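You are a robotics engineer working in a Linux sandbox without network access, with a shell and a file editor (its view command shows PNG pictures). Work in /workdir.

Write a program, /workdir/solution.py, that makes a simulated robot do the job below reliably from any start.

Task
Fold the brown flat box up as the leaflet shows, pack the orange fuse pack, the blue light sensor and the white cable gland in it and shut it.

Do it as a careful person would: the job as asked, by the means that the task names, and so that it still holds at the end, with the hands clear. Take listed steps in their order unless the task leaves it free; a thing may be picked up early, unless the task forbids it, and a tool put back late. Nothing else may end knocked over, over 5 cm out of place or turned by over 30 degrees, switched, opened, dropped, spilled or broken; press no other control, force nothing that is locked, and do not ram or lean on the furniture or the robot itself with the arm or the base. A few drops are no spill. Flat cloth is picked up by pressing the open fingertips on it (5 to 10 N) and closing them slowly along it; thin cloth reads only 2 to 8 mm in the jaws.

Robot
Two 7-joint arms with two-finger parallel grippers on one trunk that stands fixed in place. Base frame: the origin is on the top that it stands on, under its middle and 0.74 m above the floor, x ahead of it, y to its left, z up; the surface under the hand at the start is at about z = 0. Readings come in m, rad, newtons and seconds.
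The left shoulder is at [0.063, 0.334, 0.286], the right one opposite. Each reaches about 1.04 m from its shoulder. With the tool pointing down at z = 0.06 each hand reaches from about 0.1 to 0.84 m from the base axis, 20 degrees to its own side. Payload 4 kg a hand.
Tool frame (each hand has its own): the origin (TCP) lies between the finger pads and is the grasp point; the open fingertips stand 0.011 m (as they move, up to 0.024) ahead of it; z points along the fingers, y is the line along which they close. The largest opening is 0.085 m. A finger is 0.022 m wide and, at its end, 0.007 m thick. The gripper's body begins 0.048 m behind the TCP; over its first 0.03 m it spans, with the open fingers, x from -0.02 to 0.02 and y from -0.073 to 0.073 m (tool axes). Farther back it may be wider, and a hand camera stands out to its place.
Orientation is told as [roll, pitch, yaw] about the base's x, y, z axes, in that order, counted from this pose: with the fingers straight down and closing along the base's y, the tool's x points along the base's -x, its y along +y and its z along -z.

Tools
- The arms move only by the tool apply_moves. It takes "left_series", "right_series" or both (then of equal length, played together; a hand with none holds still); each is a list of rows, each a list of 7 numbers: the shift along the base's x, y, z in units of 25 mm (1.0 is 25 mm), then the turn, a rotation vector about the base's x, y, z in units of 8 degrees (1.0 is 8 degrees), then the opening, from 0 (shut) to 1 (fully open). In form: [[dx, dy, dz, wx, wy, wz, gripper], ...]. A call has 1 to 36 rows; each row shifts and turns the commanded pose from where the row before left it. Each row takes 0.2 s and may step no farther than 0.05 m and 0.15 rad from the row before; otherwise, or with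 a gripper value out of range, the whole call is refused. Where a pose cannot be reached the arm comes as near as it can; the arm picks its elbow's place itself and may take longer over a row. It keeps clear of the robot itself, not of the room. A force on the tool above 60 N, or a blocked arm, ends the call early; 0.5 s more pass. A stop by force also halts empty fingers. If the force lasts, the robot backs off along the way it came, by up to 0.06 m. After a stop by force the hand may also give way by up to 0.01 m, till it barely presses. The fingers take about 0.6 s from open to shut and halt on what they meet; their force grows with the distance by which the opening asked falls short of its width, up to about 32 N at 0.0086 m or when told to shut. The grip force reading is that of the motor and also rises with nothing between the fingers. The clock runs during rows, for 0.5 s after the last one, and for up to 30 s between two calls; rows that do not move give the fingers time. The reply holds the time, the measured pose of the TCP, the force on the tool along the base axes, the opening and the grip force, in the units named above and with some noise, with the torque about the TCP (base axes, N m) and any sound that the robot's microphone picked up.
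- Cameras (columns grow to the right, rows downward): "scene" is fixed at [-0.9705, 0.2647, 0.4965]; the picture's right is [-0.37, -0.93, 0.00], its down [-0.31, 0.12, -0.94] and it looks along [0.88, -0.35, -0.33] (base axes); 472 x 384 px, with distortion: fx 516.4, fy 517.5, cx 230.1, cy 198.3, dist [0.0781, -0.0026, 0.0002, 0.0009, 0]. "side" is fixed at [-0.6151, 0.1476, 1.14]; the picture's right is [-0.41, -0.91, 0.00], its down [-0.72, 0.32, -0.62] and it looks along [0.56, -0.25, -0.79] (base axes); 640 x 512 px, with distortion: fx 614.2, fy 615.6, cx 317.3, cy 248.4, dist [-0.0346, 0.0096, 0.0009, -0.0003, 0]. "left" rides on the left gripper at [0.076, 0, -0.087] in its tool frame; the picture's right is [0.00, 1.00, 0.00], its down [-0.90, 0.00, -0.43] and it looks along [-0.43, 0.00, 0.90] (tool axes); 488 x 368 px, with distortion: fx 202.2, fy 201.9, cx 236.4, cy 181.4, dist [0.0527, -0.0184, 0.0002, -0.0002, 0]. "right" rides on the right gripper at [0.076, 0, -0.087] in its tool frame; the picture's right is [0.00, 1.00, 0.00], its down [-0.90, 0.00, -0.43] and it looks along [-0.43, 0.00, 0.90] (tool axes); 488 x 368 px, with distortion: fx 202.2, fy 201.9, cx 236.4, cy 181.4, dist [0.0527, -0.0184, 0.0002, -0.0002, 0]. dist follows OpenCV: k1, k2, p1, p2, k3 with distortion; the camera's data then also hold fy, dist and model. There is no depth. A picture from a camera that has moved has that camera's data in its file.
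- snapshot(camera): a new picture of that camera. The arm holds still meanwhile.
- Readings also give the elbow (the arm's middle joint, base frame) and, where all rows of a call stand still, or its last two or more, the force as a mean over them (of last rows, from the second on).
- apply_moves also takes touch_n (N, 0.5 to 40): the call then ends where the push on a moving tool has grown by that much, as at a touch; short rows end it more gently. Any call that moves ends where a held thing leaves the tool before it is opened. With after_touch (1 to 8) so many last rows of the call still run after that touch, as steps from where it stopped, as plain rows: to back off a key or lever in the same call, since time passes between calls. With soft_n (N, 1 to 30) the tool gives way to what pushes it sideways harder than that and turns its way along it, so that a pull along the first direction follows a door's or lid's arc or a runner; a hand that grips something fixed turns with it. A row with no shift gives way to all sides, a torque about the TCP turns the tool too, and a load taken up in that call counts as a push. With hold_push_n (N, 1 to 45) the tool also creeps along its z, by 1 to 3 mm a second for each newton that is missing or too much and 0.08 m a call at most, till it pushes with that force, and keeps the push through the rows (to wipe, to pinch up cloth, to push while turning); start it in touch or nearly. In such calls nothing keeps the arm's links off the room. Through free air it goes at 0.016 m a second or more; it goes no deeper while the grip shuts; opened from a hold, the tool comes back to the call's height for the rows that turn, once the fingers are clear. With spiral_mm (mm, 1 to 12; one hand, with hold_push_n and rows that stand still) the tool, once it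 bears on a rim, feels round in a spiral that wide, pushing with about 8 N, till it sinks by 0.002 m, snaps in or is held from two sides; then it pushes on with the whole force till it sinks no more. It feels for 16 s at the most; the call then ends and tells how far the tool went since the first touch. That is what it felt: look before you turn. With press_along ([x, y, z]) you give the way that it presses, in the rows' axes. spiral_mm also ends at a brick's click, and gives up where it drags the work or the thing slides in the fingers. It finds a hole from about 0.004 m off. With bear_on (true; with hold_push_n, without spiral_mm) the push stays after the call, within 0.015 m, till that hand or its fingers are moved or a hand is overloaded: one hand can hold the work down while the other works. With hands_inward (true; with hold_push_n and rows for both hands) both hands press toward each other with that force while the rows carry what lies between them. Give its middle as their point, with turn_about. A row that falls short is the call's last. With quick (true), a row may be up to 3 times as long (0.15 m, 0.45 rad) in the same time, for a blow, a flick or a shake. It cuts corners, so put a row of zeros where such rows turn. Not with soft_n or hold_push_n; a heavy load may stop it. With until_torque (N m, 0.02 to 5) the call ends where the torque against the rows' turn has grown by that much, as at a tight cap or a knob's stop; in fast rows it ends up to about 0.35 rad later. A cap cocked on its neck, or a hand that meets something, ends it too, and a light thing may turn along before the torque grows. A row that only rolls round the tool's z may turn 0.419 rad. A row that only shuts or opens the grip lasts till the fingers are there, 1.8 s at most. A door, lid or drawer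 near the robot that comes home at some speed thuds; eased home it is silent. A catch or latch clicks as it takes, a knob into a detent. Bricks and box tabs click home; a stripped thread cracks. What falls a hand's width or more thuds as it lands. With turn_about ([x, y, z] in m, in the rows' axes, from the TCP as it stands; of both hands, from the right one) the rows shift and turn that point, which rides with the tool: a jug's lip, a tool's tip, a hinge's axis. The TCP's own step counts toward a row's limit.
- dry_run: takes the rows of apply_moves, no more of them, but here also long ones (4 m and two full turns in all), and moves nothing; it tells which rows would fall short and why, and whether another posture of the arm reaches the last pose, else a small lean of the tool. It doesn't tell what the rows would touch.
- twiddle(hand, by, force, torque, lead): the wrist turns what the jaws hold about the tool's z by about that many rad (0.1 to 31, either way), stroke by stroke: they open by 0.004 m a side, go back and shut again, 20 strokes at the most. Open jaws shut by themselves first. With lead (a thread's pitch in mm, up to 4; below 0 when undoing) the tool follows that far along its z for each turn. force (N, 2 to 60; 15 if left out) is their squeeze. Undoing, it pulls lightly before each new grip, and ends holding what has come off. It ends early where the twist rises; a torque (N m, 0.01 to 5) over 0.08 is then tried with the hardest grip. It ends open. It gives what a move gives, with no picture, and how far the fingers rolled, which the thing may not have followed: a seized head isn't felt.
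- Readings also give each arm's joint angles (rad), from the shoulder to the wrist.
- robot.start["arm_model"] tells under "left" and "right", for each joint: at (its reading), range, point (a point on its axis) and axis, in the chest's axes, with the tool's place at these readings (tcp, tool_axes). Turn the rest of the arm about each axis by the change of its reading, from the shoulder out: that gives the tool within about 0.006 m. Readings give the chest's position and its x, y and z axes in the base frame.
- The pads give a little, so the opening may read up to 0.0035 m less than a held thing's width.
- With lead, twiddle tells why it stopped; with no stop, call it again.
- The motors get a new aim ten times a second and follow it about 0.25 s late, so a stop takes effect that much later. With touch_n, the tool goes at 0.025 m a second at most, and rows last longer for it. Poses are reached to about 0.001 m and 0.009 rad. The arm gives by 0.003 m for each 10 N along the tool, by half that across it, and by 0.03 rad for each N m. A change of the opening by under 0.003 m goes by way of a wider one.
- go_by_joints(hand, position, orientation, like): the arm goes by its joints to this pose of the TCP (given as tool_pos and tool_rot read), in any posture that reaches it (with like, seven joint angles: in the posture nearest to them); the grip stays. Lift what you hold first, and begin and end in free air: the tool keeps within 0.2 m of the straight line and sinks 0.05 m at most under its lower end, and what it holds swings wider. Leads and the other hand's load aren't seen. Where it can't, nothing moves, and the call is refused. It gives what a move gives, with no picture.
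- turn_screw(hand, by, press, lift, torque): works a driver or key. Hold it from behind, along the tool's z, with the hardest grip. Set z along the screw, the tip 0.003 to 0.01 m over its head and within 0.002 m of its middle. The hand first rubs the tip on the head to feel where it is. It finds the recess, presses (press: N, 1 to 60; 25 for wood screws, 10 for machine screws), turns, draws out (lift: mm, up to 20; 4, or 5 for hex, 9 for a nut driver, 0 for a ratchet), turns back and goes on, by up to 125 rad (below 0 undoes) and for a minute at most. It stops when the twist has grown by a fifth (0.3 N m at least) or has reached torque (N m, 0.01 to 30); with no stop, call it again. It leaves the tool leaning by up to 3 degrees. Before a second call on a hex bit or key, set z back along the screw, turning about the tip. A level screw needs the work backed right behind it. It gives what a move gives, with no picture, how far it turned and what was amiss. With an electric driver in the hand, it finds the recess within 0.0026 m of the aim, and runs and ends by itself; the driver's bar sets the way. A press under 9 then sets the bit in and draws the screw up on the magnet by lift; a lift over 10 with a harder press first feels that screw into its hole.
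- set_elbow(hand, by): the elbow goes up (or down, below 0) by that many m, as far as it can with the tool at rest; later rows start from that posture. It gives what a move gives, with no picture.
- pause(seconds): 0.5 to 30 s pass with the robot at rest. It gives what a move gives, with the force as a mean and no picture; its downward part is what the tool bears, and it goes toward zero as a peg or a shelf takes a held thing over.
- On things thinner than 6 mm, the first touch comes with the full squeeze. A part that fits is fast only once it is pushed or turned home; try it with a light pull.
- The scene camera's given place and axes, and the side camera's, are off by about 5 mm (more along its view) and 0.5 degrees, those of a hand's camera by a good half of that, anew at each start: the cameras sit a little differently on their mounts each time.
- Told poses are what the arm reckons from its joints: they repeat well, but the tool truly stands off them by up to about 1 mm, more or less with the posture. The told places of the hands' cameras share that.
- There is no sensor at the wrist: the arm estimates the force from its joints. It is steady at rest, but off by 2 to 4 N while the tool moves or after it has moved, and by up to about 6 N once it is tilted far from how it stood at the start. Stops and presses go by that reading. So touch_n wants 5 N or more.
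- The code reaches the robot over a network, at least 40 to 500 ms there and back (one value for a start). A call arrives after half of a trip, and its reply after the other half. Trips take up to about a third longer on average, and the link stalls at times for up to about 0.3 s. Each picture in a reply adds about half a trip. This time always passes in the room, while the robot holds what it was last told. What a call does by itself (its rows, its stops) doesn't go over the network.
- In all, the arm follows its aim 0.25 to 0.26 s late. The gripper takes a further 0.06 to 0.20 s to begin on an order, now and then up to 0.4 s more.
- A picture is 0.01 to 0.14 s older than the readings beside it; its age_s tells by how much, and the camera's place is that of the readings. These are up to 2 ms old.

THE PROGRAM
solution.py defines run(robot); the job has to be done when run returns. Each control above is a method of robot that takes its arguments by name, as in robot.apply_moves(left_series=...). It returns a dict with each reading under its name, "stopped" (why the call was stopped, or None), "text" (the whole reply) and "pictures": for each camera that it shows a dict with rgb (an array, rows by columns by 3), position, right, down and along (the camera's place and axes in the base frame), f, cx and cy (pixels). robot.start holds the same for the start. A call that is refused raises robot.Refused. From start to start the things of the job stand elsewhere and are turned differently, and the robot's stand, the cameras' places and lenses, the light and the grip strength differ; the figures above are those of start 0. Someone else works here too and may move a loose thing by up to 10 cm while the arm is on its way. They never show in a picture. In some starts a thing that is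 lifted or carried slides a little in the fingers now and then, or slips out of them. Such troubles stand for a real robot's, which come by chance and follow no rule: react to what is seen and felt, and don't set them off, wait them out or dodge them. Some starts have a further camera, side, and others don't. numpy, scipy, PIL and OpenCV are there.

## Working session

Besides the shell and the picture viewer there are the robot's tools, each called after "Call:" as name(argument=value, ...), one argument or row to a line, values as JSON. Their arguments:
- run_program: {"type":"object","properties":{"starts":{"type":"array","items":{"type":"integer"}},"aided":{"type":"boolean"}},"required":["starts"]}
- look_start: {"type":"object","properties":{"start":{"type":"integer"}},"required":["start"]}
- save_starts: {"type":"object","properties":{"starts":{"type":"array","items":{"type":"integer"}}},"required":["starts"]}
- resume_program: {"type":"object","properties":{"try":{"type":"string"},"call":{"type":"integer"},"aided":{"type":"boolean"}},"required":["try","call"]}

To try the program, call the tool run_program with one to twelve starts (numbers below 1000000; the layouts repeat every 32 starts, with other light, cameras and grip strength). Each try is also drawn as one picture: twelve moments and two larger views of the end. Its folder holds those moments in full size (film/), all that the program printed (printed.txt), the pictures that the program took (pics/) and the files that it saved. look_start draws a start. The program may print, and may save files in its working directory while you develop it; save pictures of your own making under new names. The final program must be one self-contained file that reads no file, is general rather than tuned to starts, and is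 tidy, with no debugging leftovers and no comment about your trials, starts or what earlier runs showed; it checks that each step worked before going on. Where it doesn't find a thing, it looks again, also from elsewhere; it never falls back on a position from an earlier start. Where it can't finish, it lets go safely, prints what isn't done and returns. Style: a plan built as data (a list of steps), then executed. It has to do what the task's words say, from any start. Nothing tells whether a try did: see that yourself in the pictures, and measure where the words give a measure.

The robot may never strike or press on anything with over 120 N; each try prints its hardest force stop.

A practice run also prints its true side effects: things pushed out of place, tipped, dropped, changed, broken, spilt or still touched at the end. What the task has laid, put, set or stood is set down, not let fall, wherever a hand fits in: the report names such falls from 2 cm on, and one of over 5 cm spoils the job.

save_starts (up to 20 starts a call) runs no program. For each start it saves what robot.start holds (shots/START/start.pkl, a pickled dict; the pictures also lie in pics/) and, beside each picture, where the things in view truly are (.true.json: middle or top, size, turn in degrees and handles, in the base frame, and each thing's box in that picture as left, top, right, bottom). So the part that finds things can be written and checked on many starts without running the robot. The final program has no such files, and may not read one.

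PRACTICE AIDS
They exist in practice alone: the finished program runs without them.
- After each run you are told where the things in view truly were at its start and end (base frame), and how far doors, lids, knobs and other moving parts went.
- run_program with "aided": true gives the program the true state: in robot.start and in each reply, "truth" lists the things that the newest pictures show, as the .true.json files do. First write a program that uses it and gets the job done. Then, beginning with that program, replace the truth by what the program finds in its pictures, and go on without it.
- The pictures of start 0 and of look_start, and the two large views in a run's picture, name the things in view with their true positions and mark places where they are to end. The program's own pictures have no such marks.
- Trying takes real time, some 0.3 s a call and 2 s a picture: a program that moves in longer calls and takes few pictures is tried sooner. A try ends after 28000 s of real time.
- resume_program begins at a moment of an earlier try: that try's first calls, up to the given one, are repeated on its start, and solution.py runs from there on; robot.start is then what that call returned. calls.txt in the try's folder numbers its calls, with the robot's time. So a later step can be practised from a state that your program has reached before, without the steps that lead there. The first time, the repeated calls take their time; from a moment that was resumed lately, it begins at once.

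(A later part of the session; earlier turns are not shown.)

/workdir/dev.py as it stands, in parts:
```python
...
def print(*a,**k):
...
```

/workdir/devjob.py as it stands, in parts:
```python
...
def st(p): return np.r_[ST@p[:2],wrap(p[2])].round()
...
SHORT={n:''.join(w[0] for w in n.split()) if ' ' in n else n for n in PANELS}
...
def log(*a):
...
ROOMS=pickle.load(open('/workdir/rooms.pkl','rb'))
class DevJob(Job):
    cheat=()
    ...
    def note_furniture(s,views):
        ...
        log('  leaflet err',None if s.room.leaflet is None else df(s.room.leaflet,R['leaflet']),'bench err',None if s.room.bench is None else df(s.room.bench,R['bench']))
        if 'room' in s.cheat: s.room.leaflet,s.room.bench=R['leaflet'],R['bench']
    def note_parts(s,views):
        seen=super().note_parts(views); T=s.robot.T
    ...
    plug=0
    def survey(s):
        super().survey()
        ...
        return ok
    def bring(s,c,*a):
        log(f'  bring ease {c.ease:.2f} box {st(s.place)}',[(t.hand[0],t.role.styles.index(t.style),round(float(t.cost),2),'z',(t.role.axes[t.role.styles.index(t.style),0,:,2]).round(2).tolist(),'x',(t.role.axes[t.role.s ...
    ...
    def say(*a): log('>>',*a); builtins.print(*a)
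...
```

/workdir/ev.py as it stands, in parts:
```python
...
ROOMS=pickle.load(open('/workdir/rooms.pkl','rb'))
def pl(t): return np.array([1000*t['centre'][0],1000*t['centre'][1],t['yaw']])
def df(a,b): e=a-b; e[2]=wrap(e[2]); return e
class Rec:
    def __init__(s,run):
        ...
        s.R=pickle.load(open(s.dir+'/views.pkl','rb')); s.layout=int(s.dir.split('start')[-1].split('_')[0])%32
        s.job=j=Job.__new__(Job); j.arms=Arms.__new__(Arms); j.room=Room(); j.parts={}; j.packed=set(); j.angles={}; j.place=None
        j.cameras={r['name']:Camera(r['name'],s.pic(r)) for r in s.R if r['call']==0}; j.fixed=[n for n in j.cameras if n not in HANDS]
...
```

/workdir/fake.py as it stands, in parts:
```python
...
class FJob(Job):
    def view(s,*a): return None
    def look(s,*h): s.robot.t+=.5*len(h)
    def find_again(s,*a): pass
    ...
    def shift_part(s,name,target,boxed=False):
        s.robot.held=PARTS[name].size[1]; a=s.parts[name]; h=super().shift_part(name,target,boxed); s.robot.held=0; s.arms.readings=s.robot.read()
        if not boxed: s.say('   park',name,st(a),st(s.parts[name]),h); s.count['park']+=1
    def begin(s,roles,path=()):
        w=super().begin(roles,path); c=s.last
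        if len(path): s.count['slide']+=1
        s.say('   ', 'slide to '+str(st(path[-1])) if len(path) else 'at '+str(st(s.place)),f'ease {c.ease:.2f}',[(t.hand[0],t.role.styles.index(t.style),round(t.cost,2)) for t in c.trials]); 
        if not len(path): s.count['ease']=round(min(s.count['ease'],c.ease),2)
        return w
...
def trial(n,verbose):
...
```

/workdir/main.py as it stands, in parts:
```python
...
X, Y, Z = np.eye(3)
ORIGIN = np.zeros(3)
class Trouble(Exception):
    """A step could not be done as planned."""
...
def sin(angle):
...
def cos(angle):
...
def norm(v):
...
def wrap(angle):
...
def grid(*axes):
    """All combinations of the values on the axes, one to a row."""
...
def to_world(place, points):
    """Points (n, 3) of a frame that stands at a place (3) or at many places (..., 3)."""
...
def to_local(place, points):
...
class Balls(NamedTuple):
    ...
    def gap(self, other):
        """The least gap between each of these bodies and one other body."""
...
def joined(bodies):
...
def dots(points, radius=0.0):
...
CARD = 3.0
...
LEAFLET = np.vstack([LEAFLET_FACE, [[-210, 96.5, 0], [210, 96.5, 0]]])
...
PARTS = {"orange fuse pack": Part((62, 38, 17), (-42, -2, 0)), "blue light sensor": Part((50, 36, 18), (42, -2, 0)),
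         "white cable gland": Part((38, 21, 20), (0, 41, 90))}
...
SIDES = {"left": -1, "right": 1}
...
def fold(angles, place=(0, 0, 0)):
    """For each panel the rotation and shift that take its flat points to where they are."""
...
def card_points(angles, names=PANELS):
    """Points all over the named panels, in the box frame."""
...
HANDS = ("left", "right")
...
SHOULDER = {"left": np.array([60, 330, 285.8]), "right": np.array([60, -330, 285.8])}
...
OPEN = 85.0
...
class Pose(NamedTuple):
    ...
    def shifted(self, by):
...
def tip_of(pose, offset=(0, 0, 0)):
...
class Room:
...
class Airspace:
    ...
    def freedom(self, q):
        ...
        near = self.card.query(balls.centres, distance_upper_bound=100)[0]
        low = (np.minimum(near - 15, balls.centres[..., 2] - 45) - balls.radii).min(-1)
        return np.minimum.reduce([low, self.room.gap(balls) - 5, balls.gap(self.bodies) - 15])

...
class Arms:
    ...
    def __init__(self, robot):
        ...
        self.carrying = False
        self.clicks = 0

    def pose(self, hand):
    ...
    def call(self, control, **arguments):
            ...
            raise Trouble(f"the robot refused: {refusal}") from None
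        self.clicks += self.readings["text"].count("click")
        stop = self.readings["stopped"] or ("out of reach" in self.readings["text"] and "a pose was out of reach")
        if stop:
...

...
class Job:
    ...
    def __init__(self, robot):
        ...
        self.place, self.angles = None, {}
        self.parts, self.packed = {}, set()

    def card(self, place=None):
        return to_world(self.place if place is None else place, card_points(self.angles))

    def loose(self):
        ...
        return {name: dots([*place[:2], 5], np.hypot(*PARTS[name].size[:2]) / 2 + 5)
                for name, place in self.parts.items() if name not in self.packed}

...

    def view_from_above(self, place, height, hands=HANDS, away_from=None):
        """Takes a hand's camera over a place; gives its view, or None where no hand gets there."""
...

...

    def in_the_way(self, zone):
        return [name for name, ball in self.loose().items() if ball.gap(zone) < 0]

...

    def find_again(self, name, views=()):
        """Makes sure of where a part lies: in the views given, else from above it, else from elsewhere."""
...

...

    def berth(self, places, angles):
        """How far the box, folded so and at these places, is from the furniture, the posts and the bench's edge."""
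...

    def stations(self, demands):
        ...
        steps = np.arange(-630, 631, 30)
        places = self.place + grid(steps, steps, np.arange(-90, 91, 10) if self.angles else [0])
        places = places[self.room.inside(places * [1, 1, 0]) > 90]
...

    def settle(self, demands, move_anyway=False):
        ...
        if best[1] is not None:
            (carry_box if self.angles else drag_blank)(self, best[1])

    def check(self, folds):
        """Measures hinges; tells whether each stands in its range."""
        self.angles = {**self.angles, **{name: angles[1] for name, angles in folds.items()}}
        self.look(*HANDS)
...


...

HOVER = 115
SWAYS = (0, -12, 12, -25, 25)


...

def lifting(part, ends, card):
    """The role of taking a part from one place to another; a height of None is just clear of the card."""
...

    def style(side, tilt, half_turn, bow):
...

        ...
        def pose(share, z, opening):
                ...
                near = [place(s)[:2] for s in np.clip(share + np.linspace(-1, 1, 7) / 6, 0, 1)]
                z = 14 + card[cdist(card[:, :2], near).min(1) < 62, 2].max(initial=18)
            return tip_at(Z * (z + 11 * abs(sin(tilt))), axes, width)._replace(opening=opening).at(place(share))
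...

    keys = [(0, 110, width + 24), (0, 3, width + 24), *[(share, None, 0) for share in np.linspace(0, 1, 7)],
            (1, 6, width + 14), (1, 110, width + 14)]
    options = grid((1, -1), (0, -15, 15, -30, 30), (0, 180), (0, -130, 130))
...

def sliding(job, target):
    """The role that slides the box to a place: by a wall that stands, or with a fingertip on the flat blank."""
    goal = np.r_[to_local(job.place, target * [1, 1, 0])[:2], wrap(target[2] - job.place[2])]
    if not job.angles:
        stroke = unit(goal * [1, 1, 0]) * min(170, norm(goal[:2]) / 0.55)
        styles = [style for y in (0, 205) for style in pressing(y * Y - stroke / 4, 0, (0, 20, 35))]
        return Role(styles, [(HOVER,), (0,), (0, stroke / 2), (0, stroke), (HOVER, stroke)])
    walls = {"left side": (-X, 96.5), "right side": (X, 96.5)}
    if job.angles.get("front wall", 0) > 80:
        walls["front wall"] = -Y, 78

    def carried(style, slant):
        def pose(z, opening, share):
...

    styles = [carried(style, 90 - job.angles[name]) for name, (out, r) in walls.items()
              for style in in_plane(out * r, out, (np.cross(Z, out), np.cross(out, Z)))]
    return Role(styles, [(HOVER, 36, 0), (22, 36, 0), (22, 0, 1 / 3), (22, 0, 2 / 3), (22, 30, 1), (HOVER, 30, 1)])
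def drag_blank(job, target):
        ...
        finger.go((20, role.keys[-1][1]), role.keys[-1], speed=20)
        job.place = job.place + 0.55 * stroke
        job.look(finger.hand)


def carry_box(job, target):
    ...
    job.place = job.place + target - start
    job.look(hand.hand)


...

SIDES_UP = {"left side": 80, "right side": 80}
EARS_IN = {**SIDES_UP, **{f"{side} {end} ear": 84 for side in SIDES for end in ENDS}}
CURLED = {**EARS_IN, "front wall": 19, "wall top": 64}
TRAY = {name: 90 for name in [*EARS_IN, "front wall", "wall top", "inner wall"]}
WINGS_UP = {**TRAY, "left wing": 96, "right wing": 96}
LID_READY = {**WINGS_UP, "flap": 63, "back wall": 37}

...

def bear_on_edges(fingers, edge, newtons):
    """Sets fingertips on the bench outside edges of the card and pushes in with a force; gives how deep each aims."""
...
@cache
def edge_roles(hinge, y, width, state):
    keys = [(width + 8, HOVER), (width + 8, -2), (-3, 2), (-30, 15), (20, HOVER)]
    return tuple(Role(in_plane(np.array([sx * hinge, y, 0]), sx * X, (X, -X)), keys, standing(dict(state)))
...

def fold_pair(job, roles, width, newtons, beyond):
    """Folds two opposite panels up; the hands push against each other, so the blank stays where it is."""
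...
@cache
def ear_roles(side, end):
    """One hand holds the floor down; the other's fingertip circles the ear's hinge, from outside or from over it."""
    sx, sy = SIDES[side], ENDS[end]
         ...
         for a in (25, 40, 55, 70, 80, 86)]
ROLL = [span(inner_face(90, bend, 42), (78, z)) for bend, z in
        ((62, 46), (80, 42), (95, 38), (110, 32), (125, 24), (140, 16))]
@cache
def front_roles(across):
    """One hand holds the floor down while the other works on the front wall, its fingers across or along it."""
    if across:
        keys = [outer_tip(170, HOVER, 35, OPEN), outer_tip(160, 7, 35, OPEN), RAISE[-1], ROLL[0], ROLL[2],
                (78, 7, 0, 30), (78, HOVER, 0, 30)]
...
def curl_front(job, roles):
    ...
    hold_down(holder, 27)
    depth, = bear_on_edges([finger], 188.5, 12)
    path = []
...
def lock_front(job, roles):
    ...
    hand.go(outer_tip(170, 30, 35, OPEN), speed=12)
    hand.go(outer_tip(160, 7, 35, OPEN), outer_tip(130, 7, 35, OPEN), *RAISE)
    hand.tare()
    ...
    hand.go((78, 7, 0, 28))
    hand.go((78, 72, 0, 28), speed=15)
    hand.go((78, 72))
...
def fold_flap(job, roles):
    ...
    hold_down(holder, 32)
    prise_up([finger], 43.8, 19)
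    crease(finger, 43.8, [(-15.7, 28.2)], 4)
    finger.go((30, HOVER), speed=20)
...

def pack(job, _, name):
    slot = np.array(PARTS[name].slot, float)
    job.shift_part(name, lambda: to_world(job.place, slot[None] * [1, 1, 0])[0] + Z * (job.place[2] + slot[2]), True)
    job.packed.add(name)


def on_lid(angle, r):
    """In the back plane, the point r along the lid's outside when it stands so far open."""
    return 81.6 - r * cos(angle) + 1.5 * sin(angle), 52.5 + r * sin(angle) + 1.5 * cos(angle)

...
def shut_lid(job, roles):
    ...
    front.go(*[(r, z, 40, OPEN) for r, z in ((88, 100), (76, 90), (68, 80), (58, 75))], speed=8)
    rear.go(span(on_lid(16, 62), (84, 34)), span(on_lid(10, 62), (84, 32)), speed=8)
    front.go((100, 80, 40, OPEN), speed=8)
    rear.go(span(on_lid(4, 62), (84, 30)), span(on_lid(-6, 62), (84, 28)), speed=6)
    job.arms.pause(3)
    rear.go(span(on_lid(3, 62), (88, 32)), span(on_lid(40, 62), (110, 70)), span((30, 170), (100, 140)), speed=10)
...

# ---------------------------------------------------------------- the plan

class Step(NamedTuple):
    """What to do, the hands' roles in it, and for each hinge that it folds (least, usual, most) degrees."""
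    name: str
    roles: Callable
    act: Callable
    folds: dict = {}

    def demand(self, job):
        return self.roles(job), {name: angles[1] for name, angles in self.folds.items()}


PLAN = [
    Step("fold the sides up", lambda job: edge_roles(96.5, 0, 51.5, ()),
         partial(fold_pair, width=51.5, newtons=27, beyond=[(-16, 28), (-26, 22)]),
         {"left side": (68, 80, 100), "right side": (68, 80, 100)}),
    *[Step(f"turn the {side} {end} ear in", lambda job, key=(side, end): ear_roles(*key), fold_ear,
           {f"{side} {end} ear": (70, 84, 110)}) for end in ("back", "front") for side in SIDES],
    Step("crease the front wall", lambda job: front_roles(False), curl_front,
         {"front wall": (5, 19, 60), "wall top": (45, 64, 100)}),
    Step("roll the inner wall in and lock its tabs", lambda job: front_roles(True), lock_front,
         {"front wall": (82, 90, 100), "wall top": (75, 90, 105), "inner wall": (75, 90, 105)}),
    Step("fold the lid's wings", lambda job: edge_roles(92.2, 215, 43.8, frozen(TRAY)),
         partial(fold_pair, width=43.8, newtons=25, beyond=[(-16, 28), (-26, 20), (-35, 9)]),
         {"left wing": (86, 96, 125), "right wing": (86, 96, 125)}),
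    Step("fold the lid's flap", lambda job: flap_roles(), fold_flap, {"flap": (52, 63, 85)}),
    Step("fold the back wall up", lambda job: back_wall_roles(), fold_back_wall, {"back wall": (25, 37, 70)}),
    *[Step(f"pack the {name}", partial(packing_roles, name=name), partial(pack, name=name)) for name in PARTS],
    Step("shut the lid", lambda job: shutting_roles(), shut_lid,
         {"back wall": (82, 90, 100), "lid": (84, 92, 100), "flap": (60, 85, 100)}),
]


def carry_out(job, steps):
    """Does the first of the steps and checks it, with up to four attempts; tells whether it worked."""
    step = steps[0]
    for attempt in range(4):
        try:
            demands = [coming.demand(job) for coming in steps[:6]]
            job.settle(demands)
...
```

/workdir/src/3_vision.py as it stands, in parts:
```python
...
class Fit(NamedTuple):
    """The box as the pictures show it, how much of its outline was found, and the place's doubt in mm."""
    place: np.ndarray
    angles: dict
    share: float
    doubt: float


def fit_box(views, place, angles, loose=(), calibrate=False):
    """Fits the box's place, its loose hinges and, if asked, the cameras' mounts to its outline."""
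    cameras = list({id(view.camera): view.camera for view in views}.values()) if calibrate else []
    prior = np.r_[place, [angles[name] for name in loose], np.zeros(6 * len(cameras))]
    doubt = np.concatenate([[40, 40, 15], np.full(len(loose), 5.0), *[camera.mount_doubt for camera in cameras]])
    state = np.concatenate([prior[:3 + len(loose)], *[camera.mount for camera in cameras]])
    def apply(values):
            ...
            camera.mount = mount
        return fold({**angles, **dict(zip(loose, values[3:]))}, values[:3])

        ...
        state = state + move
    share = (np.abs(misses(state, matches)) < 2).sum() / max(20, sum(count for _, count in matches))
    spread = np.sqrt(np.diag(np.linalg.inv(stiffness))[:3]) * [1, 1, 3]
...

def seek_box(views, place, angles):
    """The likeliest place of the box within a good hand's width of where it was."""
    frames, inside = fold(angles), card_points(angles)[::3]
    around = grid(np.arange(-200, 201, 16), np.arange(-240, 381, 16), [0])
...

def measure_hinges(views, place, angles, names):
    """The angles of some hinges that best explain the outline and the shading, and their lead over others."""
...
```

```bash
cd /workdir; python3 - <<'EOF'
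import re
def sub(s,a,b):
    assert s.count(a)==1,(s.count(a),a); return s.replace(a,b)
def span(s,a,b,new):
    i=s.index(a); j=s.index(b,i) if b else len(s); return s[:i]+new+s[j:]
# ---- vision
s=open('src/3_vision.py').read()
s=sub(s,'''    """The box as the pictures show it, how much of its outline was found, and the place's doubt in mm."""
    place: np.ndarray
    angles: dict
    share: float
''','''    """The box's place, how many points and what share of its outline were found there, and the doubt in mm."""
    place: np.ndarray
    found: int
    share: float
''')
s=span(s,'    share = (np.abs(misses(state, matches))','\n\ndef seek_box','''    found = (np.abs(misses(state, matches)) < 2).sum()
    spread = np.sqrt(np.diag(np.linalg.inv(stiffness))[:3]) * [1, 1, 3]
    return Fit(state[:3], found, found / max(20, sum(count for _, count in matches)), spread.max())
''')
s=sub(s,'def fit_box(views, place, angles, loose=(), calibrate=False):\n    """Fits the box\'s place, its loose hinges and,','def fit_box(views, place, angles, calibrate=False):\n    """Fits the box\'s place, its folded hinges and,')
s=sub(s,'np.r_[place, [angles[name] for name in loose],','np.r_[place, list(angles.values()),')
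s=s.replace('len(loose)','len(angles)')
s=sub(s,'fold({**angles, **dict(zip(loose, values[3:]))}, values[:3])','fold(dict(zip(angles, values[3:])), values[:3])')
s=sub(s,'''def measure_hinges(''','''def locate_box(views, place, angles):
    """Fits the box at the place where it was, or at one nearby that the pictures bear out much better."""
    fit = fit_box(views, place, angles)
    if fit.share < 0.75 or fit.doubt > 1.5:
        other = fit_box(views, seek_box(views, place, angles), angles)
        if other.found > 1.2 * fit.found + 10 and other.share > fit.share - 0.05:
            return other
    return fit


def measure_hinges(''')
open('src/3_vision.py','w').write(s)

# ---- planner
s=open('src/4_planner.py').read()
s=sub(s,'balls.centres[..., 2] - 45)','balls.centres[..., 2] - 60)')
open('src/4_planner.py','w').write(s)

# ---- job
s=open('src/6_job.py').read()
s=sub(s,'''    def card(self, place=None):
        return to_world(self.place if place is None else place, card_points(self.angles))
''','''    def card(self):
        return np.zeros((0, 3)) if self.place is None else to_world(self.place, card_points(self.angles))
''')
s=span(s,'    def view_from_above(','    def in_the_way(','''    def from_above(self, place, height, hands=HANDS):
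        """Takes a hand's camera over a place and gives its view; asked again, one from another side."""
        place, azimuth = np.array([place[0], place[1], 0.0]), None
        for _ in range(2):
            choice = self.choose([viewpoints(height, azimuth)], place, hands)
            if not choice:
                return
            self.bring(choice, dots([place + Z * share * height for share in (0.3, 0.6)], 70))
            hand = choice.trials[0].hand
            azimuth = round(np.degrees(np.arctan2(*self.arms.pose(hand).axes[1::-1, 0])))
            yield self.view(hand)

    def note_furniture(self, views):
        leaflet = find_leaflet(views, self.place)
        if leaflet is not None:
            for view in views:
                view.ignore_leaflet(leaflet)
            bench = find_bench(views, leaflet, np.vstack([to_world(leaflet, LEAFLET), *SHOULDER.values(), self.place]))
            if bench is not None:
                self.room.leaflet, self.room.bench = leaflet, bench

    def note_parts(self, views, names, within=np.inf):
        """Takes over where views show parts, the clearest view counting; gives the doubts of those seen."""
        doubts = {}
        for name in names:
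            others = dots([place * [1, 1, 0] for other, place in self.parts.items() if other != name], 24)
            before = self.parts.get(name)
            finds = [find for view in views for find in find_part(view, name)
                     if self.room.inside(find.place) > -10 and dots(find.place * [1, 1, 0]).gap(others) > 0
                     and (before is None or norm((find.place - before)[:2]) < within)]
            if finds:
                place, doubts[name] = min(finds, key=lambda find: find.doubt)
                if before is None or within == np.inf or norm((place - before)[:2]) > 1.5 * doubts[name]:
                    self.parts[name] = place
        return doubts

    def survey(self):
        """Finds the blank, the furniture and the parts, and learns how the cameras sit on their mounts."""
        views = [self.view(name, picture) for name, picture in self.robot.start["pictures"].items()]
        further = (view for y in (-300, 0, 300) for view in self.from_above((450, y), 520))
        while (place := find_blank(views)) is None:
            views.append(next(further, None))
            if not views[-1]:
                raise Trouble("the flat box is nowhere to be seen")
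        self.place = place
        self.note_furniture(views)
        for height in (430, 480, 380):
            middle = to_world(self.place, 40 * Y[None])[0]
            views = [view for hand in HANDS for view in self.from_above(middle, height, [hand])]
            views += [self.view(name) for name in self.fixed]
            for camera in self.cameras.values():
                camera.mount = np.zeros(6)
            place = find_blank(views)
            fit = fit_box(views, self.place if place is None else place, {}, calibrate=True)
            self.place = fit.place
            self.note_furniture(views)
            if fit.share > 0.6 and self.room.bench is not None:
                break
        else:
            raise Trouble("the flat box and the bench cannot be made out")
        self.room.doubt = 12.0
        self.note_parts(views, PARTS)
        for name in PARTS:
            if name not in self.parts:
                self.find_again(name)

    def believe(self, fit):
        """Takes over the box's place from a fit that deserves it; tells whether it did."""
        sure = fit.share > 0.55 and (fit.doubt < 4.5 or apart(fit.place, self.place) < 8)
        if sure:
            self.place = fit.place
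        return sure

    def glance(self, hands):
        """Brings the places of the box and the parts up to date from where hands are; tells whether it could."""
        views = [self.view(hand) for hand in hands]
        self.note_parts(views, self.loose(), 160)
        return self.believe(locate_box(views, self.place, self.angles))

    def find_box(self):
        """Makes sure of the box's place from above."""
        views = [self.view(name) for name in self.fixed]
        for view in self.from_above(self.place, 420):
            views.append(view)
            starts = self.place + grid((0, -150, 150), (0, -150, 150), [0])
            if any(self.believe(locate_box(views, start, self.angles)) for start in starts):
                return
        raise Trouble("the box cannot be made out")

    def check(self, folds):
        """Measures hinges, from further sides when in doubt; tells whether each stands in its range."""
        usual = {name: angles[1] for name, angles in folds.items()}
        views = [self.view(hand) for hand in HANDS]
        further = self.from_above(to_world(self.place, card_points({**self.angles, **usual}, folds)).mean(0), 350)
        while True:
            angles = {**self.angles, **usual}
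            for _ in range(2):
                measured, lead = measure_hinges(views, locate_box(views, self.place, angles).place, angles, list(folds))
                angles.update({name: usual[name] if abs(angle - usual[name]) < 7 else angle
                               for name, angle in measured.items()})
            self.angles = {name: angle for name, angle in angles.items() if angle > 12}
            right = all(low <= measured[name] <= high for name, (low, _, high) in folds.items())
            sure = self.believe(locate_box(views, self.place, self.angles)) and lead > 150
            view = None if sure and (right or len(views) > 2) else next(further, None)
            if not view:
                return right
            views.append(view)

    def begin(self, roles, path=()):
        """Gets hands to the start of roles on the box, clears parts out of their way, and makes sure of the box."""
        for _ in range(8):
            planned, choice = self.place, self.choose(roles, self.place)
            if not choice:
                raise Trouble("the hands do not reach the work")
            zone = joined([trial.swept for trial in choice.trials] + [dots(self.card(), -25)]
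                          + [dots(to_world(place, card_points(self.angles)[::3]), 12) for place in path])
            if self.clear_away(zone):
                continue
            dome = grid((-60, 60), (-110, 0, 110, 220), (80,))
            self.bring(choice, dots(to_world([self.place, *path], dome), 105))
            if not self.glance([trial.hand for trial in choice.trials]):
                self.find_box()
                if apart(planned, self.place) < 20:
                    self.bring(choice)
            if apart(planned, self.place) < 20 and not self.in_the_way(zone):
                workers = [Worker(self.arms, trial, self.place) for trial in choice.trials]
                together(workers, [[worker.hover] for worker in workers], 20)
                return workers
        raise Trouble("the things do not stay where they were seen")

''')
s=span(s,'    def find_again(','    def berth(','''    def find_again(self, name):
        """Looks for a part from above where it was, then all over the bench."""
        middles = [self.parts[name]] if name in self.parts else []
        middles += [self.place, *sorted(to_world(self.room.bench, grid((-460, -150, 150, 460), (-170, 130), [0])),
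                                        key=lambda middle: norm((middle - self.card()[:, :]).T[:2].T).min())]
        if not any(self.note_parts([view], [name]) for middle in middles for view in self.from_above(middle, 380)):
            raise Trouble(f"the {name} is nowhere to be seen")

    def reach_for(self, name, target):
        """Takes a hand over a part till a close look bears its place out; gives the hand and the ends of its way."""
        for _ in range(6):
            ends = [self.parts[name], target()]
            choice = self.plan_lift(name, ends)
            if not choice:
                raise Trouble(f"no hand can take the {name} to its place")
            self.bring(choice)
            hand = Worker(self.arms, choice.trials[0], ORIGIN)
            doubt = self.note_parts([self.view(hand.hand)], [name]).get(name)
            if doubt is None:
                self.find_again(name)
                continue
            seen = self.parts[name] - Z * 180 * round((self.parts[name][2] - ends[0][2]) / 180)
            if apart(ends[0], seen) < (45 if doubt < 5 else 12):
                ends[0] = self.parts[name] = seen
                return hand, ends
        raise Trouble(f"the {name} does not stay where it was seen")

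    def shift_part(self, name, target, boxed=False):
        """Sets a part down on the bench or in the box, at the place that target() gives; gives the hand used."""
        arms, width = self.arms, PARTS[name].size[1]
        for _ in range(5):
            hand, ends = self.reach_for(name, target)
            hand.go((0, 60, width + 24), speed=20)
            hand.go((0, GRIP_HEIGHT, width + 24), speed=8)
            hand.go((0, GRIP_HEIGHT, 0))
            try:
                arms.carrying = True
                hold_fast(hand, [(share, None, 0) for share in np.linspace(0, 1, 7)], 18)
                if boxed and not (self.glance([hand.hand]) and apart(ends[1], target()) < 45):
                    raise Trouble("the box is no longer where it was")
                ends[1] = target()
                set_down(hand, 1, CARD * boxed)
                self.parts[name] = ends[1]
                return hand.hand
            except Trouble as trouble:
                print(f"moving the {name}: {trouble}")
            if holds(hand):
                arms.move({hand.hand: [arms.aim[hand.hand].shifted(Z * (HOVER - tip_of(arms.aim[hand.hand])[2]))]}, 10)
                hand.go((0, HOVER, 0), speed=18)
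                set_down(hand, 0, 0)
                self.find_box()
            else:
                self.parts[name] = arms.pose(hand.hand).point * [1, 1, 0]
                arms.withdraw()
                self.find_again(name)
        raise Trouble(f"the {name} does not stay in the fingers")

    def lies_in_box(self, name):
        return (np.abs(to_local(self.place, self.parts[name])[:2]) < (80, 66)).all()

''')
s=sub(s,"key=lambda middle: norm((middle - self.card()[:, :]).T[:2].T).min())]","key=lambda middle: norm((middle - self.place)[:2]))]")
s=span(s,'\n    def check(self, folds):\n        """Measures hinges; tells',None,'')
open('src/6_job.py','w').write(s)

# ---- steps
s=open('src/7_steps.py').read()
s=sub(s,'HOVER = 115\n','HOVER = 115\nGRIP_HEIGHT = 4.5\n')
s=sub(s,'''z = 14 + card[cdist''','''z = 18 + card[cdist''')
s=sub(s,'.max(initial=18)','.max(initial=16)')
s=sub(s,'''    keys = [(0, 110, width + 24), (0, 3, width + 24), *[(share, None, 0) for share in np.linspace(0, 1, 7)],
            (1, 6, width + 14), (1, 110, width + 14)]''','''    keys = [(0, HOVER, width + 24), (0, GRIP_HEIGHT, width + 24), *[(share, None, 0) for share in np.linspace(0, 1, 7)],
            (1, GRIP_HEIGHT + CARD, width + 14), (1, HOVER, width + 14)]''')
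s=sub(s,'''def sliding(job, target):''','''def holds(hand):
    return hand.arms.pose(hand.hand).opening > 10


def hold_fast(hand, path, speed):
    """Moves a hand that has to have something in its fingers before and after."""
    if holds(hand):
        hand.go(*path, speed=speed)
    if not holds(hand):
        raise Trouble("the fingers are empty")


def set_down(hand, share, level):
    """Sets what a lifting hand holds down on a level at one end of its way, and draws the hand clear."""
    low = GRIP_HEIGHT + level + 0.5
    hold_fast(hand, [(share, None, 0), (share, low + 14, 0)], 10)
    hold_fast(hand, [(share, low, 0)], 4)
    hand.arms.carrying, opening = False, hand.arms.pose(hand.hand).opening + 14
    hand.go((share, low, opening))
    hand.go((share, 30, opening), speed=8)
    hand.go((share, HOVER, opening), speed=20)


def sliding(job, target):''')
s=sub(s,'''        job.place = job.place + 0.55 * stroke
        job.look(finger.hand)''','''        job.place = job.place + 0.55 * stroke
        if not job.glance([finger.hand]):
            job.find_box()''')
s=sub(s,'''    job.look(hand.hand)
''','''    if not job.glance([hand.hand]):
        job.find_box()
''')
s=sub(s,'''    if not job.angles:
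        stroke''','''    walls = {name: wall for name, wall in HANDLES.items() if job.angles.get(name, 0) > 70}
    if not walls:
        stroke''')
s=sub(s,'''    walls = {"left side": (-X, 96.5), "right side": (X, 96.5)}
    if job.angles.get("front wall", 0) > 80:
        walls["front wall"] = -Y, 78

''','\n')
s=sub(s,'''def lifting(part, ends, card):''','''HANDLES = {"left side": (-X, 96.5), "right side": (X, 96.5), "front wall": (-Y, 78)}


def lifting(part, ends, card):''')
s=sub(s,'SIDES_UP = {"left side": 80, "right side": 80}','SIDES_UP = {"left side": 87, "right side": 87}')
s=sub(s,'CURLED = {**EARS_IN, "front wall": 19, "wall top": 64}\n','')
s=sub(s,'LID_READY = {**WINGS_UP, "flap": 63, "back wall": 37}','LID_READY = {**WINGS_UP, "flap": 60, "back wall": 37}')
s=span(s,'def bear_on_edges(','@cache\ndef edge_roles','''def bear_on_edges(fingers, edges, newtons):
    """Sets fingertips on the bench outside edges of the card and pushes in with a force; gives how deep each aims."""
    start = max(edges) + 8
    together(fingers, [[(start, 6)]] * len(fingers), 12)
    for finger in fingers:
        finger.tare()
    outward = [finger.way((0, 0), (1, 0)) for finger in fingers]
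    depths = np.full(len(fingers), 0.45 * newtons)
    together(fingers, [[(start, -2), (r, -2)] for r in edges - depths], 5)
    for _ in range(4):
        force = np.mean([finger.force() @ out for finger, out in zip(fingers, outward)])
        if force > 0.9 * newtons or depths.max() >= 1.3 * newtons:
            break
        gives = np.array([max(3, finger.give() @ out) for finger, out in zip(fingers, outward)])
        depths = np.minimum(depths + gives * (newtons / max(force, 0.4 * newtons) - 1), 1.3 * newtons)
        together(fingers, [[(r, -2)] for r in edges - depths], 4)
    return depths


def prise_up(fingers, flat, width, newtons):
    """Starts flat panels folding by pushing on their edges and lifting, then gets the fingers under them.

    A finger whose panel is up already only braces the box at that panel's foot.
    """
    def lifted(depth, angle):
        slant = max(0, angle - 10)
        return width * cos(angle) - depth * cos(slant), width * sin(angle) - 2 - 11 * sin(slant)

    def braced(depth, angle):
        return CARD / 2 - depth * (1 - angle / 40), -2

    if any(flat):
        depths = bear_on_edges(fingers, np.where(flat, width, CARD / 2), newtons)
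        together(fingers, [[(lifted if lies else braced)(depth, angle) for angle in range(5, 41, 5)]
                           for lies, depth in zip(flat, depths)], 3)
        fingers[0].arms.pause(2)
        together(fingers, [[(width - 8, 27), (width + 9, 30)]] * len(fingers), 8)
    together(fingers, [[(width + 9, 30), (width + 9, 1), (width - 7, 1)]] * len(fingers), 8)


def crease(finger, width, angle, seconds):
    """Pushes a started panel upright and on to an angle, and holds it there for the crease to set."""
    rising = [(width * cos(a) - 7, 1 + width * (sin(a) - sin(15)) - max(0, a - 45) / 5.5) for a in (25, 35, 45, 60, 75, 90)]
    beyond = [((19 + a / 10) * cos(a), CARD / 2 + (19 + a / 10) * sin(a)) for a in (*range(120, angle - 5, 21), angle)]
    finger.go(*rising, *beyond, speed=6)
    finger.arms.pause(seconds)
    finger.go(*beyond[-2::-1], (-3, 31), (14, 30), speed=10)


''')
s=span(s,'def fold_pair(','@cache\ndef ear_roles','''def fold_pair(job, roles, panel, width, newtons, angle):
    """Folds two opposite panels up; the hands push against each other, so the blank stays where it is."""
    fingers = job.begin(roles)
    prise_up(fingers, [f"{side} {panel}" not in job.angles for side in SIDES], width, newtons)
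    first, second = fingers
    crease(first, width, angle, 5)
    first.go((14, 2), (-3, 2), speed=10)
    crease(second, width, angle, 5)
    together(fingers, [[(25, 30), (25, HOVER)]] * 2, 20)


''')
s=span(s,'ROLL = [','\n\n@cache\ndef front_roles','''CATCH = [outer_tip(85, 46, 45, OPEN), outer_tip(82, 47, 45, 46)]
ROLL = [span(inner_face(90, bend, r), (81, z)) for bend, r, z in
        ((80, 39, 42), (95, 40, 38), (110, 41, 32), (125, 42, 24), (140, 42, 16))]
''')
s=sub(s,'RAISE[-1], ROLL[0], ROLL[2],','*CATCH, ROLL[1],')
s=sub(s,'bear_on_edges([finger], 188.5, 12)','bear_on_edges([finger], np.array([188.5]), 12)')
s=span(s,'    hand.go(outer_tip(160, 7, 35, OPEN), outer_tip(130','    hand.go((78, 72, 0, 28)','''    hand.go(outer_tip(160, 7, 35, OPEN), outer_tip(130, 7, 35, OPEN), *RAISE, CATCH[0])
    hand.tare()
    for coordinates in (CATCH[1], *ROLL):
        hand.go(coordinates)
        if norm(hand.force()) > 42 or job.arms.pose(hand.hand).opening > coordinates[3] + 9:
            raise Trouble("the inner wall jams")
    hand.go(*[outer_tip(81, 13, 0, opening) for opening in (36, 30, 24, 18, 12)], (78, 13, 0, 6))
    hand.go((78, 6, 0, 6), speed=3)
    hand.go((78, 6, 0, 0))
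    job.arms.pause(3)
    hand.go((78, 7, 0, 28))
''')
s=sub(s,'''    prise_up([finger], 43.8, 19)
    crease(finger, 43.8, [(-15.7, 28.2)], 4)''','''    prise_up([finger], ["flap" not in job.angles], 43.8, 19)
    crease(finger, 43.8, 122, 4)''')
s=span(s,'def pack(job','def on_lid(','''def pack(job, _, name):
    """Sets a part down in its slot, and looks whether it lies in the box."""
    slot = np.array(PARTS[name].slot, float)
    hand = job.shift_part(name, lambda: to_world(job.place, slot[None] * [1, 1, 0])[0] + Z * (job.place[2] + slot[2]), True)
    if not job.note_parts([job.view(hand)], [name], 40):
        job.find_again(name)


''')
s=sub(s,'''    rear.go(span(on_lid(16, 62), (84, 34)), span(on_lid(10, 62), (84, 32)), speed=8)
    front.go((100, 80, 40, OPEN), speed=8)
    rear.go(span(on_lid(4, 62), (84, 30)), span(on_lid(-6, 62), (84, 28)), speed=6)
''','''    together([rear, front], [[span(on_lid(angle, 62), (84, z)) for angle, z in ((16, 34), (10, 32), (4, 30))],
                             [(r, z, 40, OPEN) for r, z in ((59, 74), (66, 70), (72, 67))]], 4)
    front.go((100, 80, 40, OPEN), speed=8)
    rear.go(span(on_lid(-6, 62), (84, 28)), speed=6)
''')
open('src/7_steps.py','w').write(s)

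s=open('src/6_job.py').read()
s=sub(s,"np.arange(-90, 91, 10) if self.angles else [0])","np.arange(-90, 91, 10) if handles(self) else [0])")
s=sub(s,"(carry_box if self.angles else drag_blank)","(carry_box if handles(self) else drag_blank)")
s=sub(s,"self.parts, self.packed = {}, set()","self.parts = {}")
s=sub(s,"for name, place in self.parts.items() if name not in self.packed}","for name, place in self.parts.items() if not self.lies_in_box(name)}")
open('src/6_job.py','w').write(s)
s=open('src/7_steps.py').read()
s=sub(s,'''HANDLES = {"left side": (-X, 96.5), "right side": (X, 96.5), "front wall": (-Y, 78)}


''','')
s=sub(s,'''def sliding(job, target):''','''def handles(job):
    """The walls that stand to be gripped, each with its outward direction and its distance from the middle."""
    walls = {"left side": (-X, 96.5), "right side": (X, 96.5), "front wall": (-Y, 78)}
    return {name: wall for name, wall in walls.items() if job.angles.get(name, 0) > 70}


def sliding(job, target):''')
s=sub(s,'''    walls = {name: wall for name, wall in HANDLES.items() if job.angles.get(name, 0) > 70}
    if not walls:''','''    if not handles(job):''')
s=sub(s,'in walls.items()\n              for style','in handles(job).items()\n              for style')
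open('src/7_steps.py','w').write(s)

open('src/8_plan.py','w').write('''

# ---------------------------------------------------------------- the plan

class Step(NamedTuple):
    """What to do and the hands' roles in it; it either folds hinges to (least, usual, most) degrees or packs a part."""
    name: str
    roles: Callable
    act: Callable
    folds: dict = {}
    part: str = ""

    def demand(self, job):
        return self.roles(job), {name: angles[1] for name, angles in self.folds.items()}

    def done(self, job):
        return job.lies_in_box(self.part) if self.part else job.check(self.folds)


PLAN = [
    Step("fold the sides up", lambda job: edge_roles(96.5, 0, 51.5, ()),
         partial(fold_pair, panel="side", width=51.5, newtons=27, angle=153),
         {"left side": (74, 87, 115), "right side": (74, 87, 115)}),
    *[Step(f"turn the {side} {end} ear in", lambda job, key=(side, end): ear_roles(*key), fold_ear,
           {f"{side} {end} ear": (66, 84, 120)}) for end in ("back", "front") for side in SIDES],
    Step("crease the front wall", lambda job: front_roles(False), curl_front,
         {"front wall": (-10, 17, 60), "wall top": (45, 65, 110)}),
    Step("roll the inner wall in and lock its tabs", lambda job: front_roles(True), lock_front,
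         {"front wall": (76, 90, 110), "wall top": (50, 90, 130), "inner wall": (50, 90, 130)}),
    Step("fold the lid's wings", lambda job: edge_roles(92.2, 215, 43.8, frozen(TRAY)),
         partial(fold_pair, panel="wing", width=43.8, newtons=25, angle=168),
         {"left wing": (82, 98, 135), "right wing": (82, 98, 135)}),
    Step("fold the lid's flap", lambda job: flap_roles(), fold_flap, {"flap": (44, 60, 115)}),
    Step("fold the back wall up", lambda job: back_wall_roles(), fold_back_wall, {"back wall": (24, 37, 90)}),
    *[Step(f"pack the {name}", partial(packing_roles, name=name), partial(pack, name=name), part=name) for name in PARTS],
    Step("shut the lid", lambda job: shutting_roles(), shut_lid, {"back wall": (78, 89, 105), "lid": (85, 93, 110)}),
]


def carry_out(job, steps):
    """Does the first of the steps and checks it, with up to five attempts; tells whether it worked."""
    step = steps[0]
    for attempt in range(5):
        try:
            try:
                demands = [coming.demand(job) for coming in steps[:6]]
                job.settle(demands, move_anyway=attempt >= 2)
                step.act(job, demands[0][0])
            except Trouble as trouble:
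                print(f"{step.name}: {trouble}")
                job.arms.withdraw()
            if step.done(job):
                return True
            print(f"{step.name}: not yet as it should be")
        except Trouble as trouble:
            print(f"{step.name}, while checking: {trouble}")
            job.arms.withdraw()
    return False


def run(robot):
    job, steps = Job(robot), list(PLAN)
    try:
        job.survey()
        while steps and carry_out(job, steps):
            print("done:", steps.pop(0).name)
    except Trouble as trouble:
        print(trouble)
    job.arms.withdraw()
    if steps:
        print("not done:", "; ".join(step.name for step in steps))
''')
s=open('src/5_robot.py').read()
s=sub(s,'        self.clicks = 0\n','')
s=sub(s,'        self.clicks += self.readings["text"].count("click")\n','')
open('src/5_robot.py','w').write(s)

# ---- dev wrapper and fake
s=open('devjob.py').read()
s=span(s,'    def note_parts(s,views):','    def bring(s,c,*a):','''    def note_parts(s,views,names,within=np.inf):
        was=dict(s.parts); seen=super().note_parts(views,names,within); T=s.robot.T
        for n in seen:
            if s.parts[n] is was.get(n): continue
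            if n in T: e=df(s.parts[n],pl(T[n])); e[2]=wrap(2*e[2])/2; log('  part',n,'err',e,'doubt',round(seen[n],1))
            else: log('  part',n,s.parts[n],'moved',None if n not in was else round(norm((was[n]-s.parts[n])[:2])),'doubt',round(seen[n],1))
        return seen
    def survey(s):
        super().survey()
        log('  survey err',df(s.place,ROOMS[s.layout]['box']),'mounts',{n:c.mount for n,c in s.cameras.items()})
    def believe(s,fit):
        was=s.place; ok=super().believe(fit)
        log(f'  fit {ok} n{fit.found} sh{fit.share:.2f} d{fit.doubt:.1f} moved',df(fit.place,was),*(['err',df(fit.place,pl(s.robot.T['box']))] if 'box' in s.robot.T else []))
        return ok
    def check(s,folds):
        def spy(*a):
            m,lead=MH(*a); t=s.robot.angles(); log('  hinges',{SHORT[n]:(round(float(m[n])),t.get(n)) for n in m},'lead',round(lead)); return m,lead
        main.measure_hinges=spy
        ok=super().check(folds); log('  check',ok)
        return ok
''')
s=sub(s,'class DevJob(Job):','MH=main.measure_hinges\nclass DevJob(Job):')
s=sub(s,"        if 'room' in s.cheat: s.room.leaflet,s.room.bench=R['leaflet'],R['bench']\n","")
open('devjob.py','w').write(s)
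s=open('fake.py').read()
s=span(s,'    def look(s,*h)','    def survey(s):','''    def glance(s,h): s.robot.t+=.5*len(h); return True
    def note_parts(s,v,names,*a): return {n:1 for n in names}
    def check(s,folds):
        if s.acted: s.angles={**s.angles,**{n:a[1] for n,a in folds.items()}}
        ok,s.acted=s.acted,False; return ok
    acted=False
''')
s=sub(s,"        if len(path): s.count['slide']+=1\n","        if len(path): s.count['slide']+=1\n        else: s.acted=True\n")
s=sub(s,"        if not boxed: s.say('   park',name,st(a),st(s.parts[name]),h); s.count['park']+=1\n","        if not boxed: s.say('   park',name,st(a),st(s.parts[name]),h); s.count['park']+=1\n        return h\n")
open('fake.py','w').write(s)
s=open('ev.py').read(); s=s.replace("j.packed=set(); ",""); open('ev.py','w').write(s)
EOF
./build; python3 -m pyflakes main.py 2>/dev/null | head; (python3 fake.py -v 13 > f13.txt 2>&1 &) ; python3 fake.py -v 20 | cut -c1-150 | head -30; sleep 5; cut -c1-150 f13.txt | head -30
```

```text
fold the sides up t=0 cpu=0
   park white cable gland [692.  -4. -65.] [864. 142. -65.] right
    slide to [ 143. -113.   18.] ease 1.00 [('l', 153, np.float64(0.01))]
    slide to [ 143. -113.   18.] ease 0.76 [('l', 14, np.float64(0.2))]
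    slide to [ 143. -113.   18.] ease 0.77 [('l', 14, np.float64(0.2))]
    slide to [ 143. -113.   18.] ease 0.82 [('l', 5, np.float64(0.16))]
fold the sides up: the arms find no way to the work
fold the sides up: not yet as it should be
fold the sides up: the arms find no way to the work
fold the sides up: not yet as it should be
   park orange fuse pack [ 779.  -59. -147.] [ 980.  -32. -147.] right
    slide to [525. -71.  18.] ease 0.67 [('l', 5, np.float64(0.14))]
    slide to [525. -71.  18.] ease 0.74 [('l', 14, np.float64(0.16))]
    slide to [525. -71.  18.] ease 1.00 [('l', 199, np.float64(0.15))]
    slide to [525. -71.  18.] ease 1.00 [('l', 198, np.float64(0.02))]
    at [515. -72.  18.] ease 0.56 [('r', 8, np.float64(0.2)), ('l', 8, np.float64(0.21))]
turn the left back ear in t=253 cpu=19
    slide to [536. -93.  58.] ease 1.00 [('r', 17, np.float64(0.1))]
    at [536. -93.  58.] ease 0.96 [('l', 12, np.float64(0.18)), ('r', 9, np.float64(0.27))]
turn the right back ear in t=305 cpu=28
    at [536. -93.  58.] ease 1.00 [('r', 66, np.float64(0.08)), ('l', 2, np.float64(0.05))]
turn the left front ear in t=334 cpu=29
    at [536. -93.  58.] ease 1.00 [('l', 12, np.float64(0.12)), ('r', 5, np.float64(0.05))]
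turn the right front ear in t=363 cpu=29
    at [536. -93.  58.] ease 1.00 [('l', 22, np.float64(0.26)), ('r', 3, np.float64(0.1))]
crease the front wall t=394 cpu=30
    at [536. -93.  58.] ease 0.42 [('l', 19, np.float64(0.12)), ('r', 9, np.float64(0.25))]
roll the inner wall in and lock its tabs t=451 cpu=31
    at [536. -93.  58.] ease 1.00 [('l', 12, np.float64(0.13)), ('r', 5, np.float64(0.04))]
fold the lid's wings t=499 cpu=32
fold the sides up t=0 cpu=0
    slide to [-224. -142.   44.] ease 1.00 [('l', 36, np.float64(0.02))]
    slide to [-224. -142.   44.] ease 0.75 [('l', 82, np.float64(0.12))]
    slide to [-224. -142.   44.] ease 0.02 [('l', 59, np.float64(0.26))]
fold the sides up: the arms find no way to the work
fold the sides up: not yet as it should be
fold the sides up: the arms find no way to the work
fold the sides up: not yet as it should be
fold the sides up: the arms find no way to the work
fold the sides up: not yet as it should be
fold the sides up: the arms find no way to the work
fold the sides up: not yet as it should be
fold the sides up: the arms find no way to the work
fold the sides up: not yet as it should be
13 FAIL fold the sides up {'park': 0, 'slide': 3, 'ease': 1} {'joint': 11, 'room': 27, 'arms': 32} t=115 cpu=43
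```

```bash
cd /workdir && ls && wc -l src/*.py
```

```text
__pycache__
build
crop.py
dev.py
devjob.py
eh.py
el.py
ep.py
ev.py
f13.txt
fake.py
fake1.txt
kin.py
lastlog
lay.py
main.py
mech.py
mkrooms.py
pics
rooms.pkl
runs
sheet
shots
solution.py
src
stages.py
start0
t1.py
t2.py
t3.py
t4.py
tab.py
tv.py
vis.py
  230 src/1_geometry.py
  133 src/2_arms.py
  400 src/3_vision.py
  241 src/4_planner.py
  155 src/5_robot.py
  363 src/6_job.py
  467 src/7_steps.py
   71 src/8_plan.py
 2060 total
```

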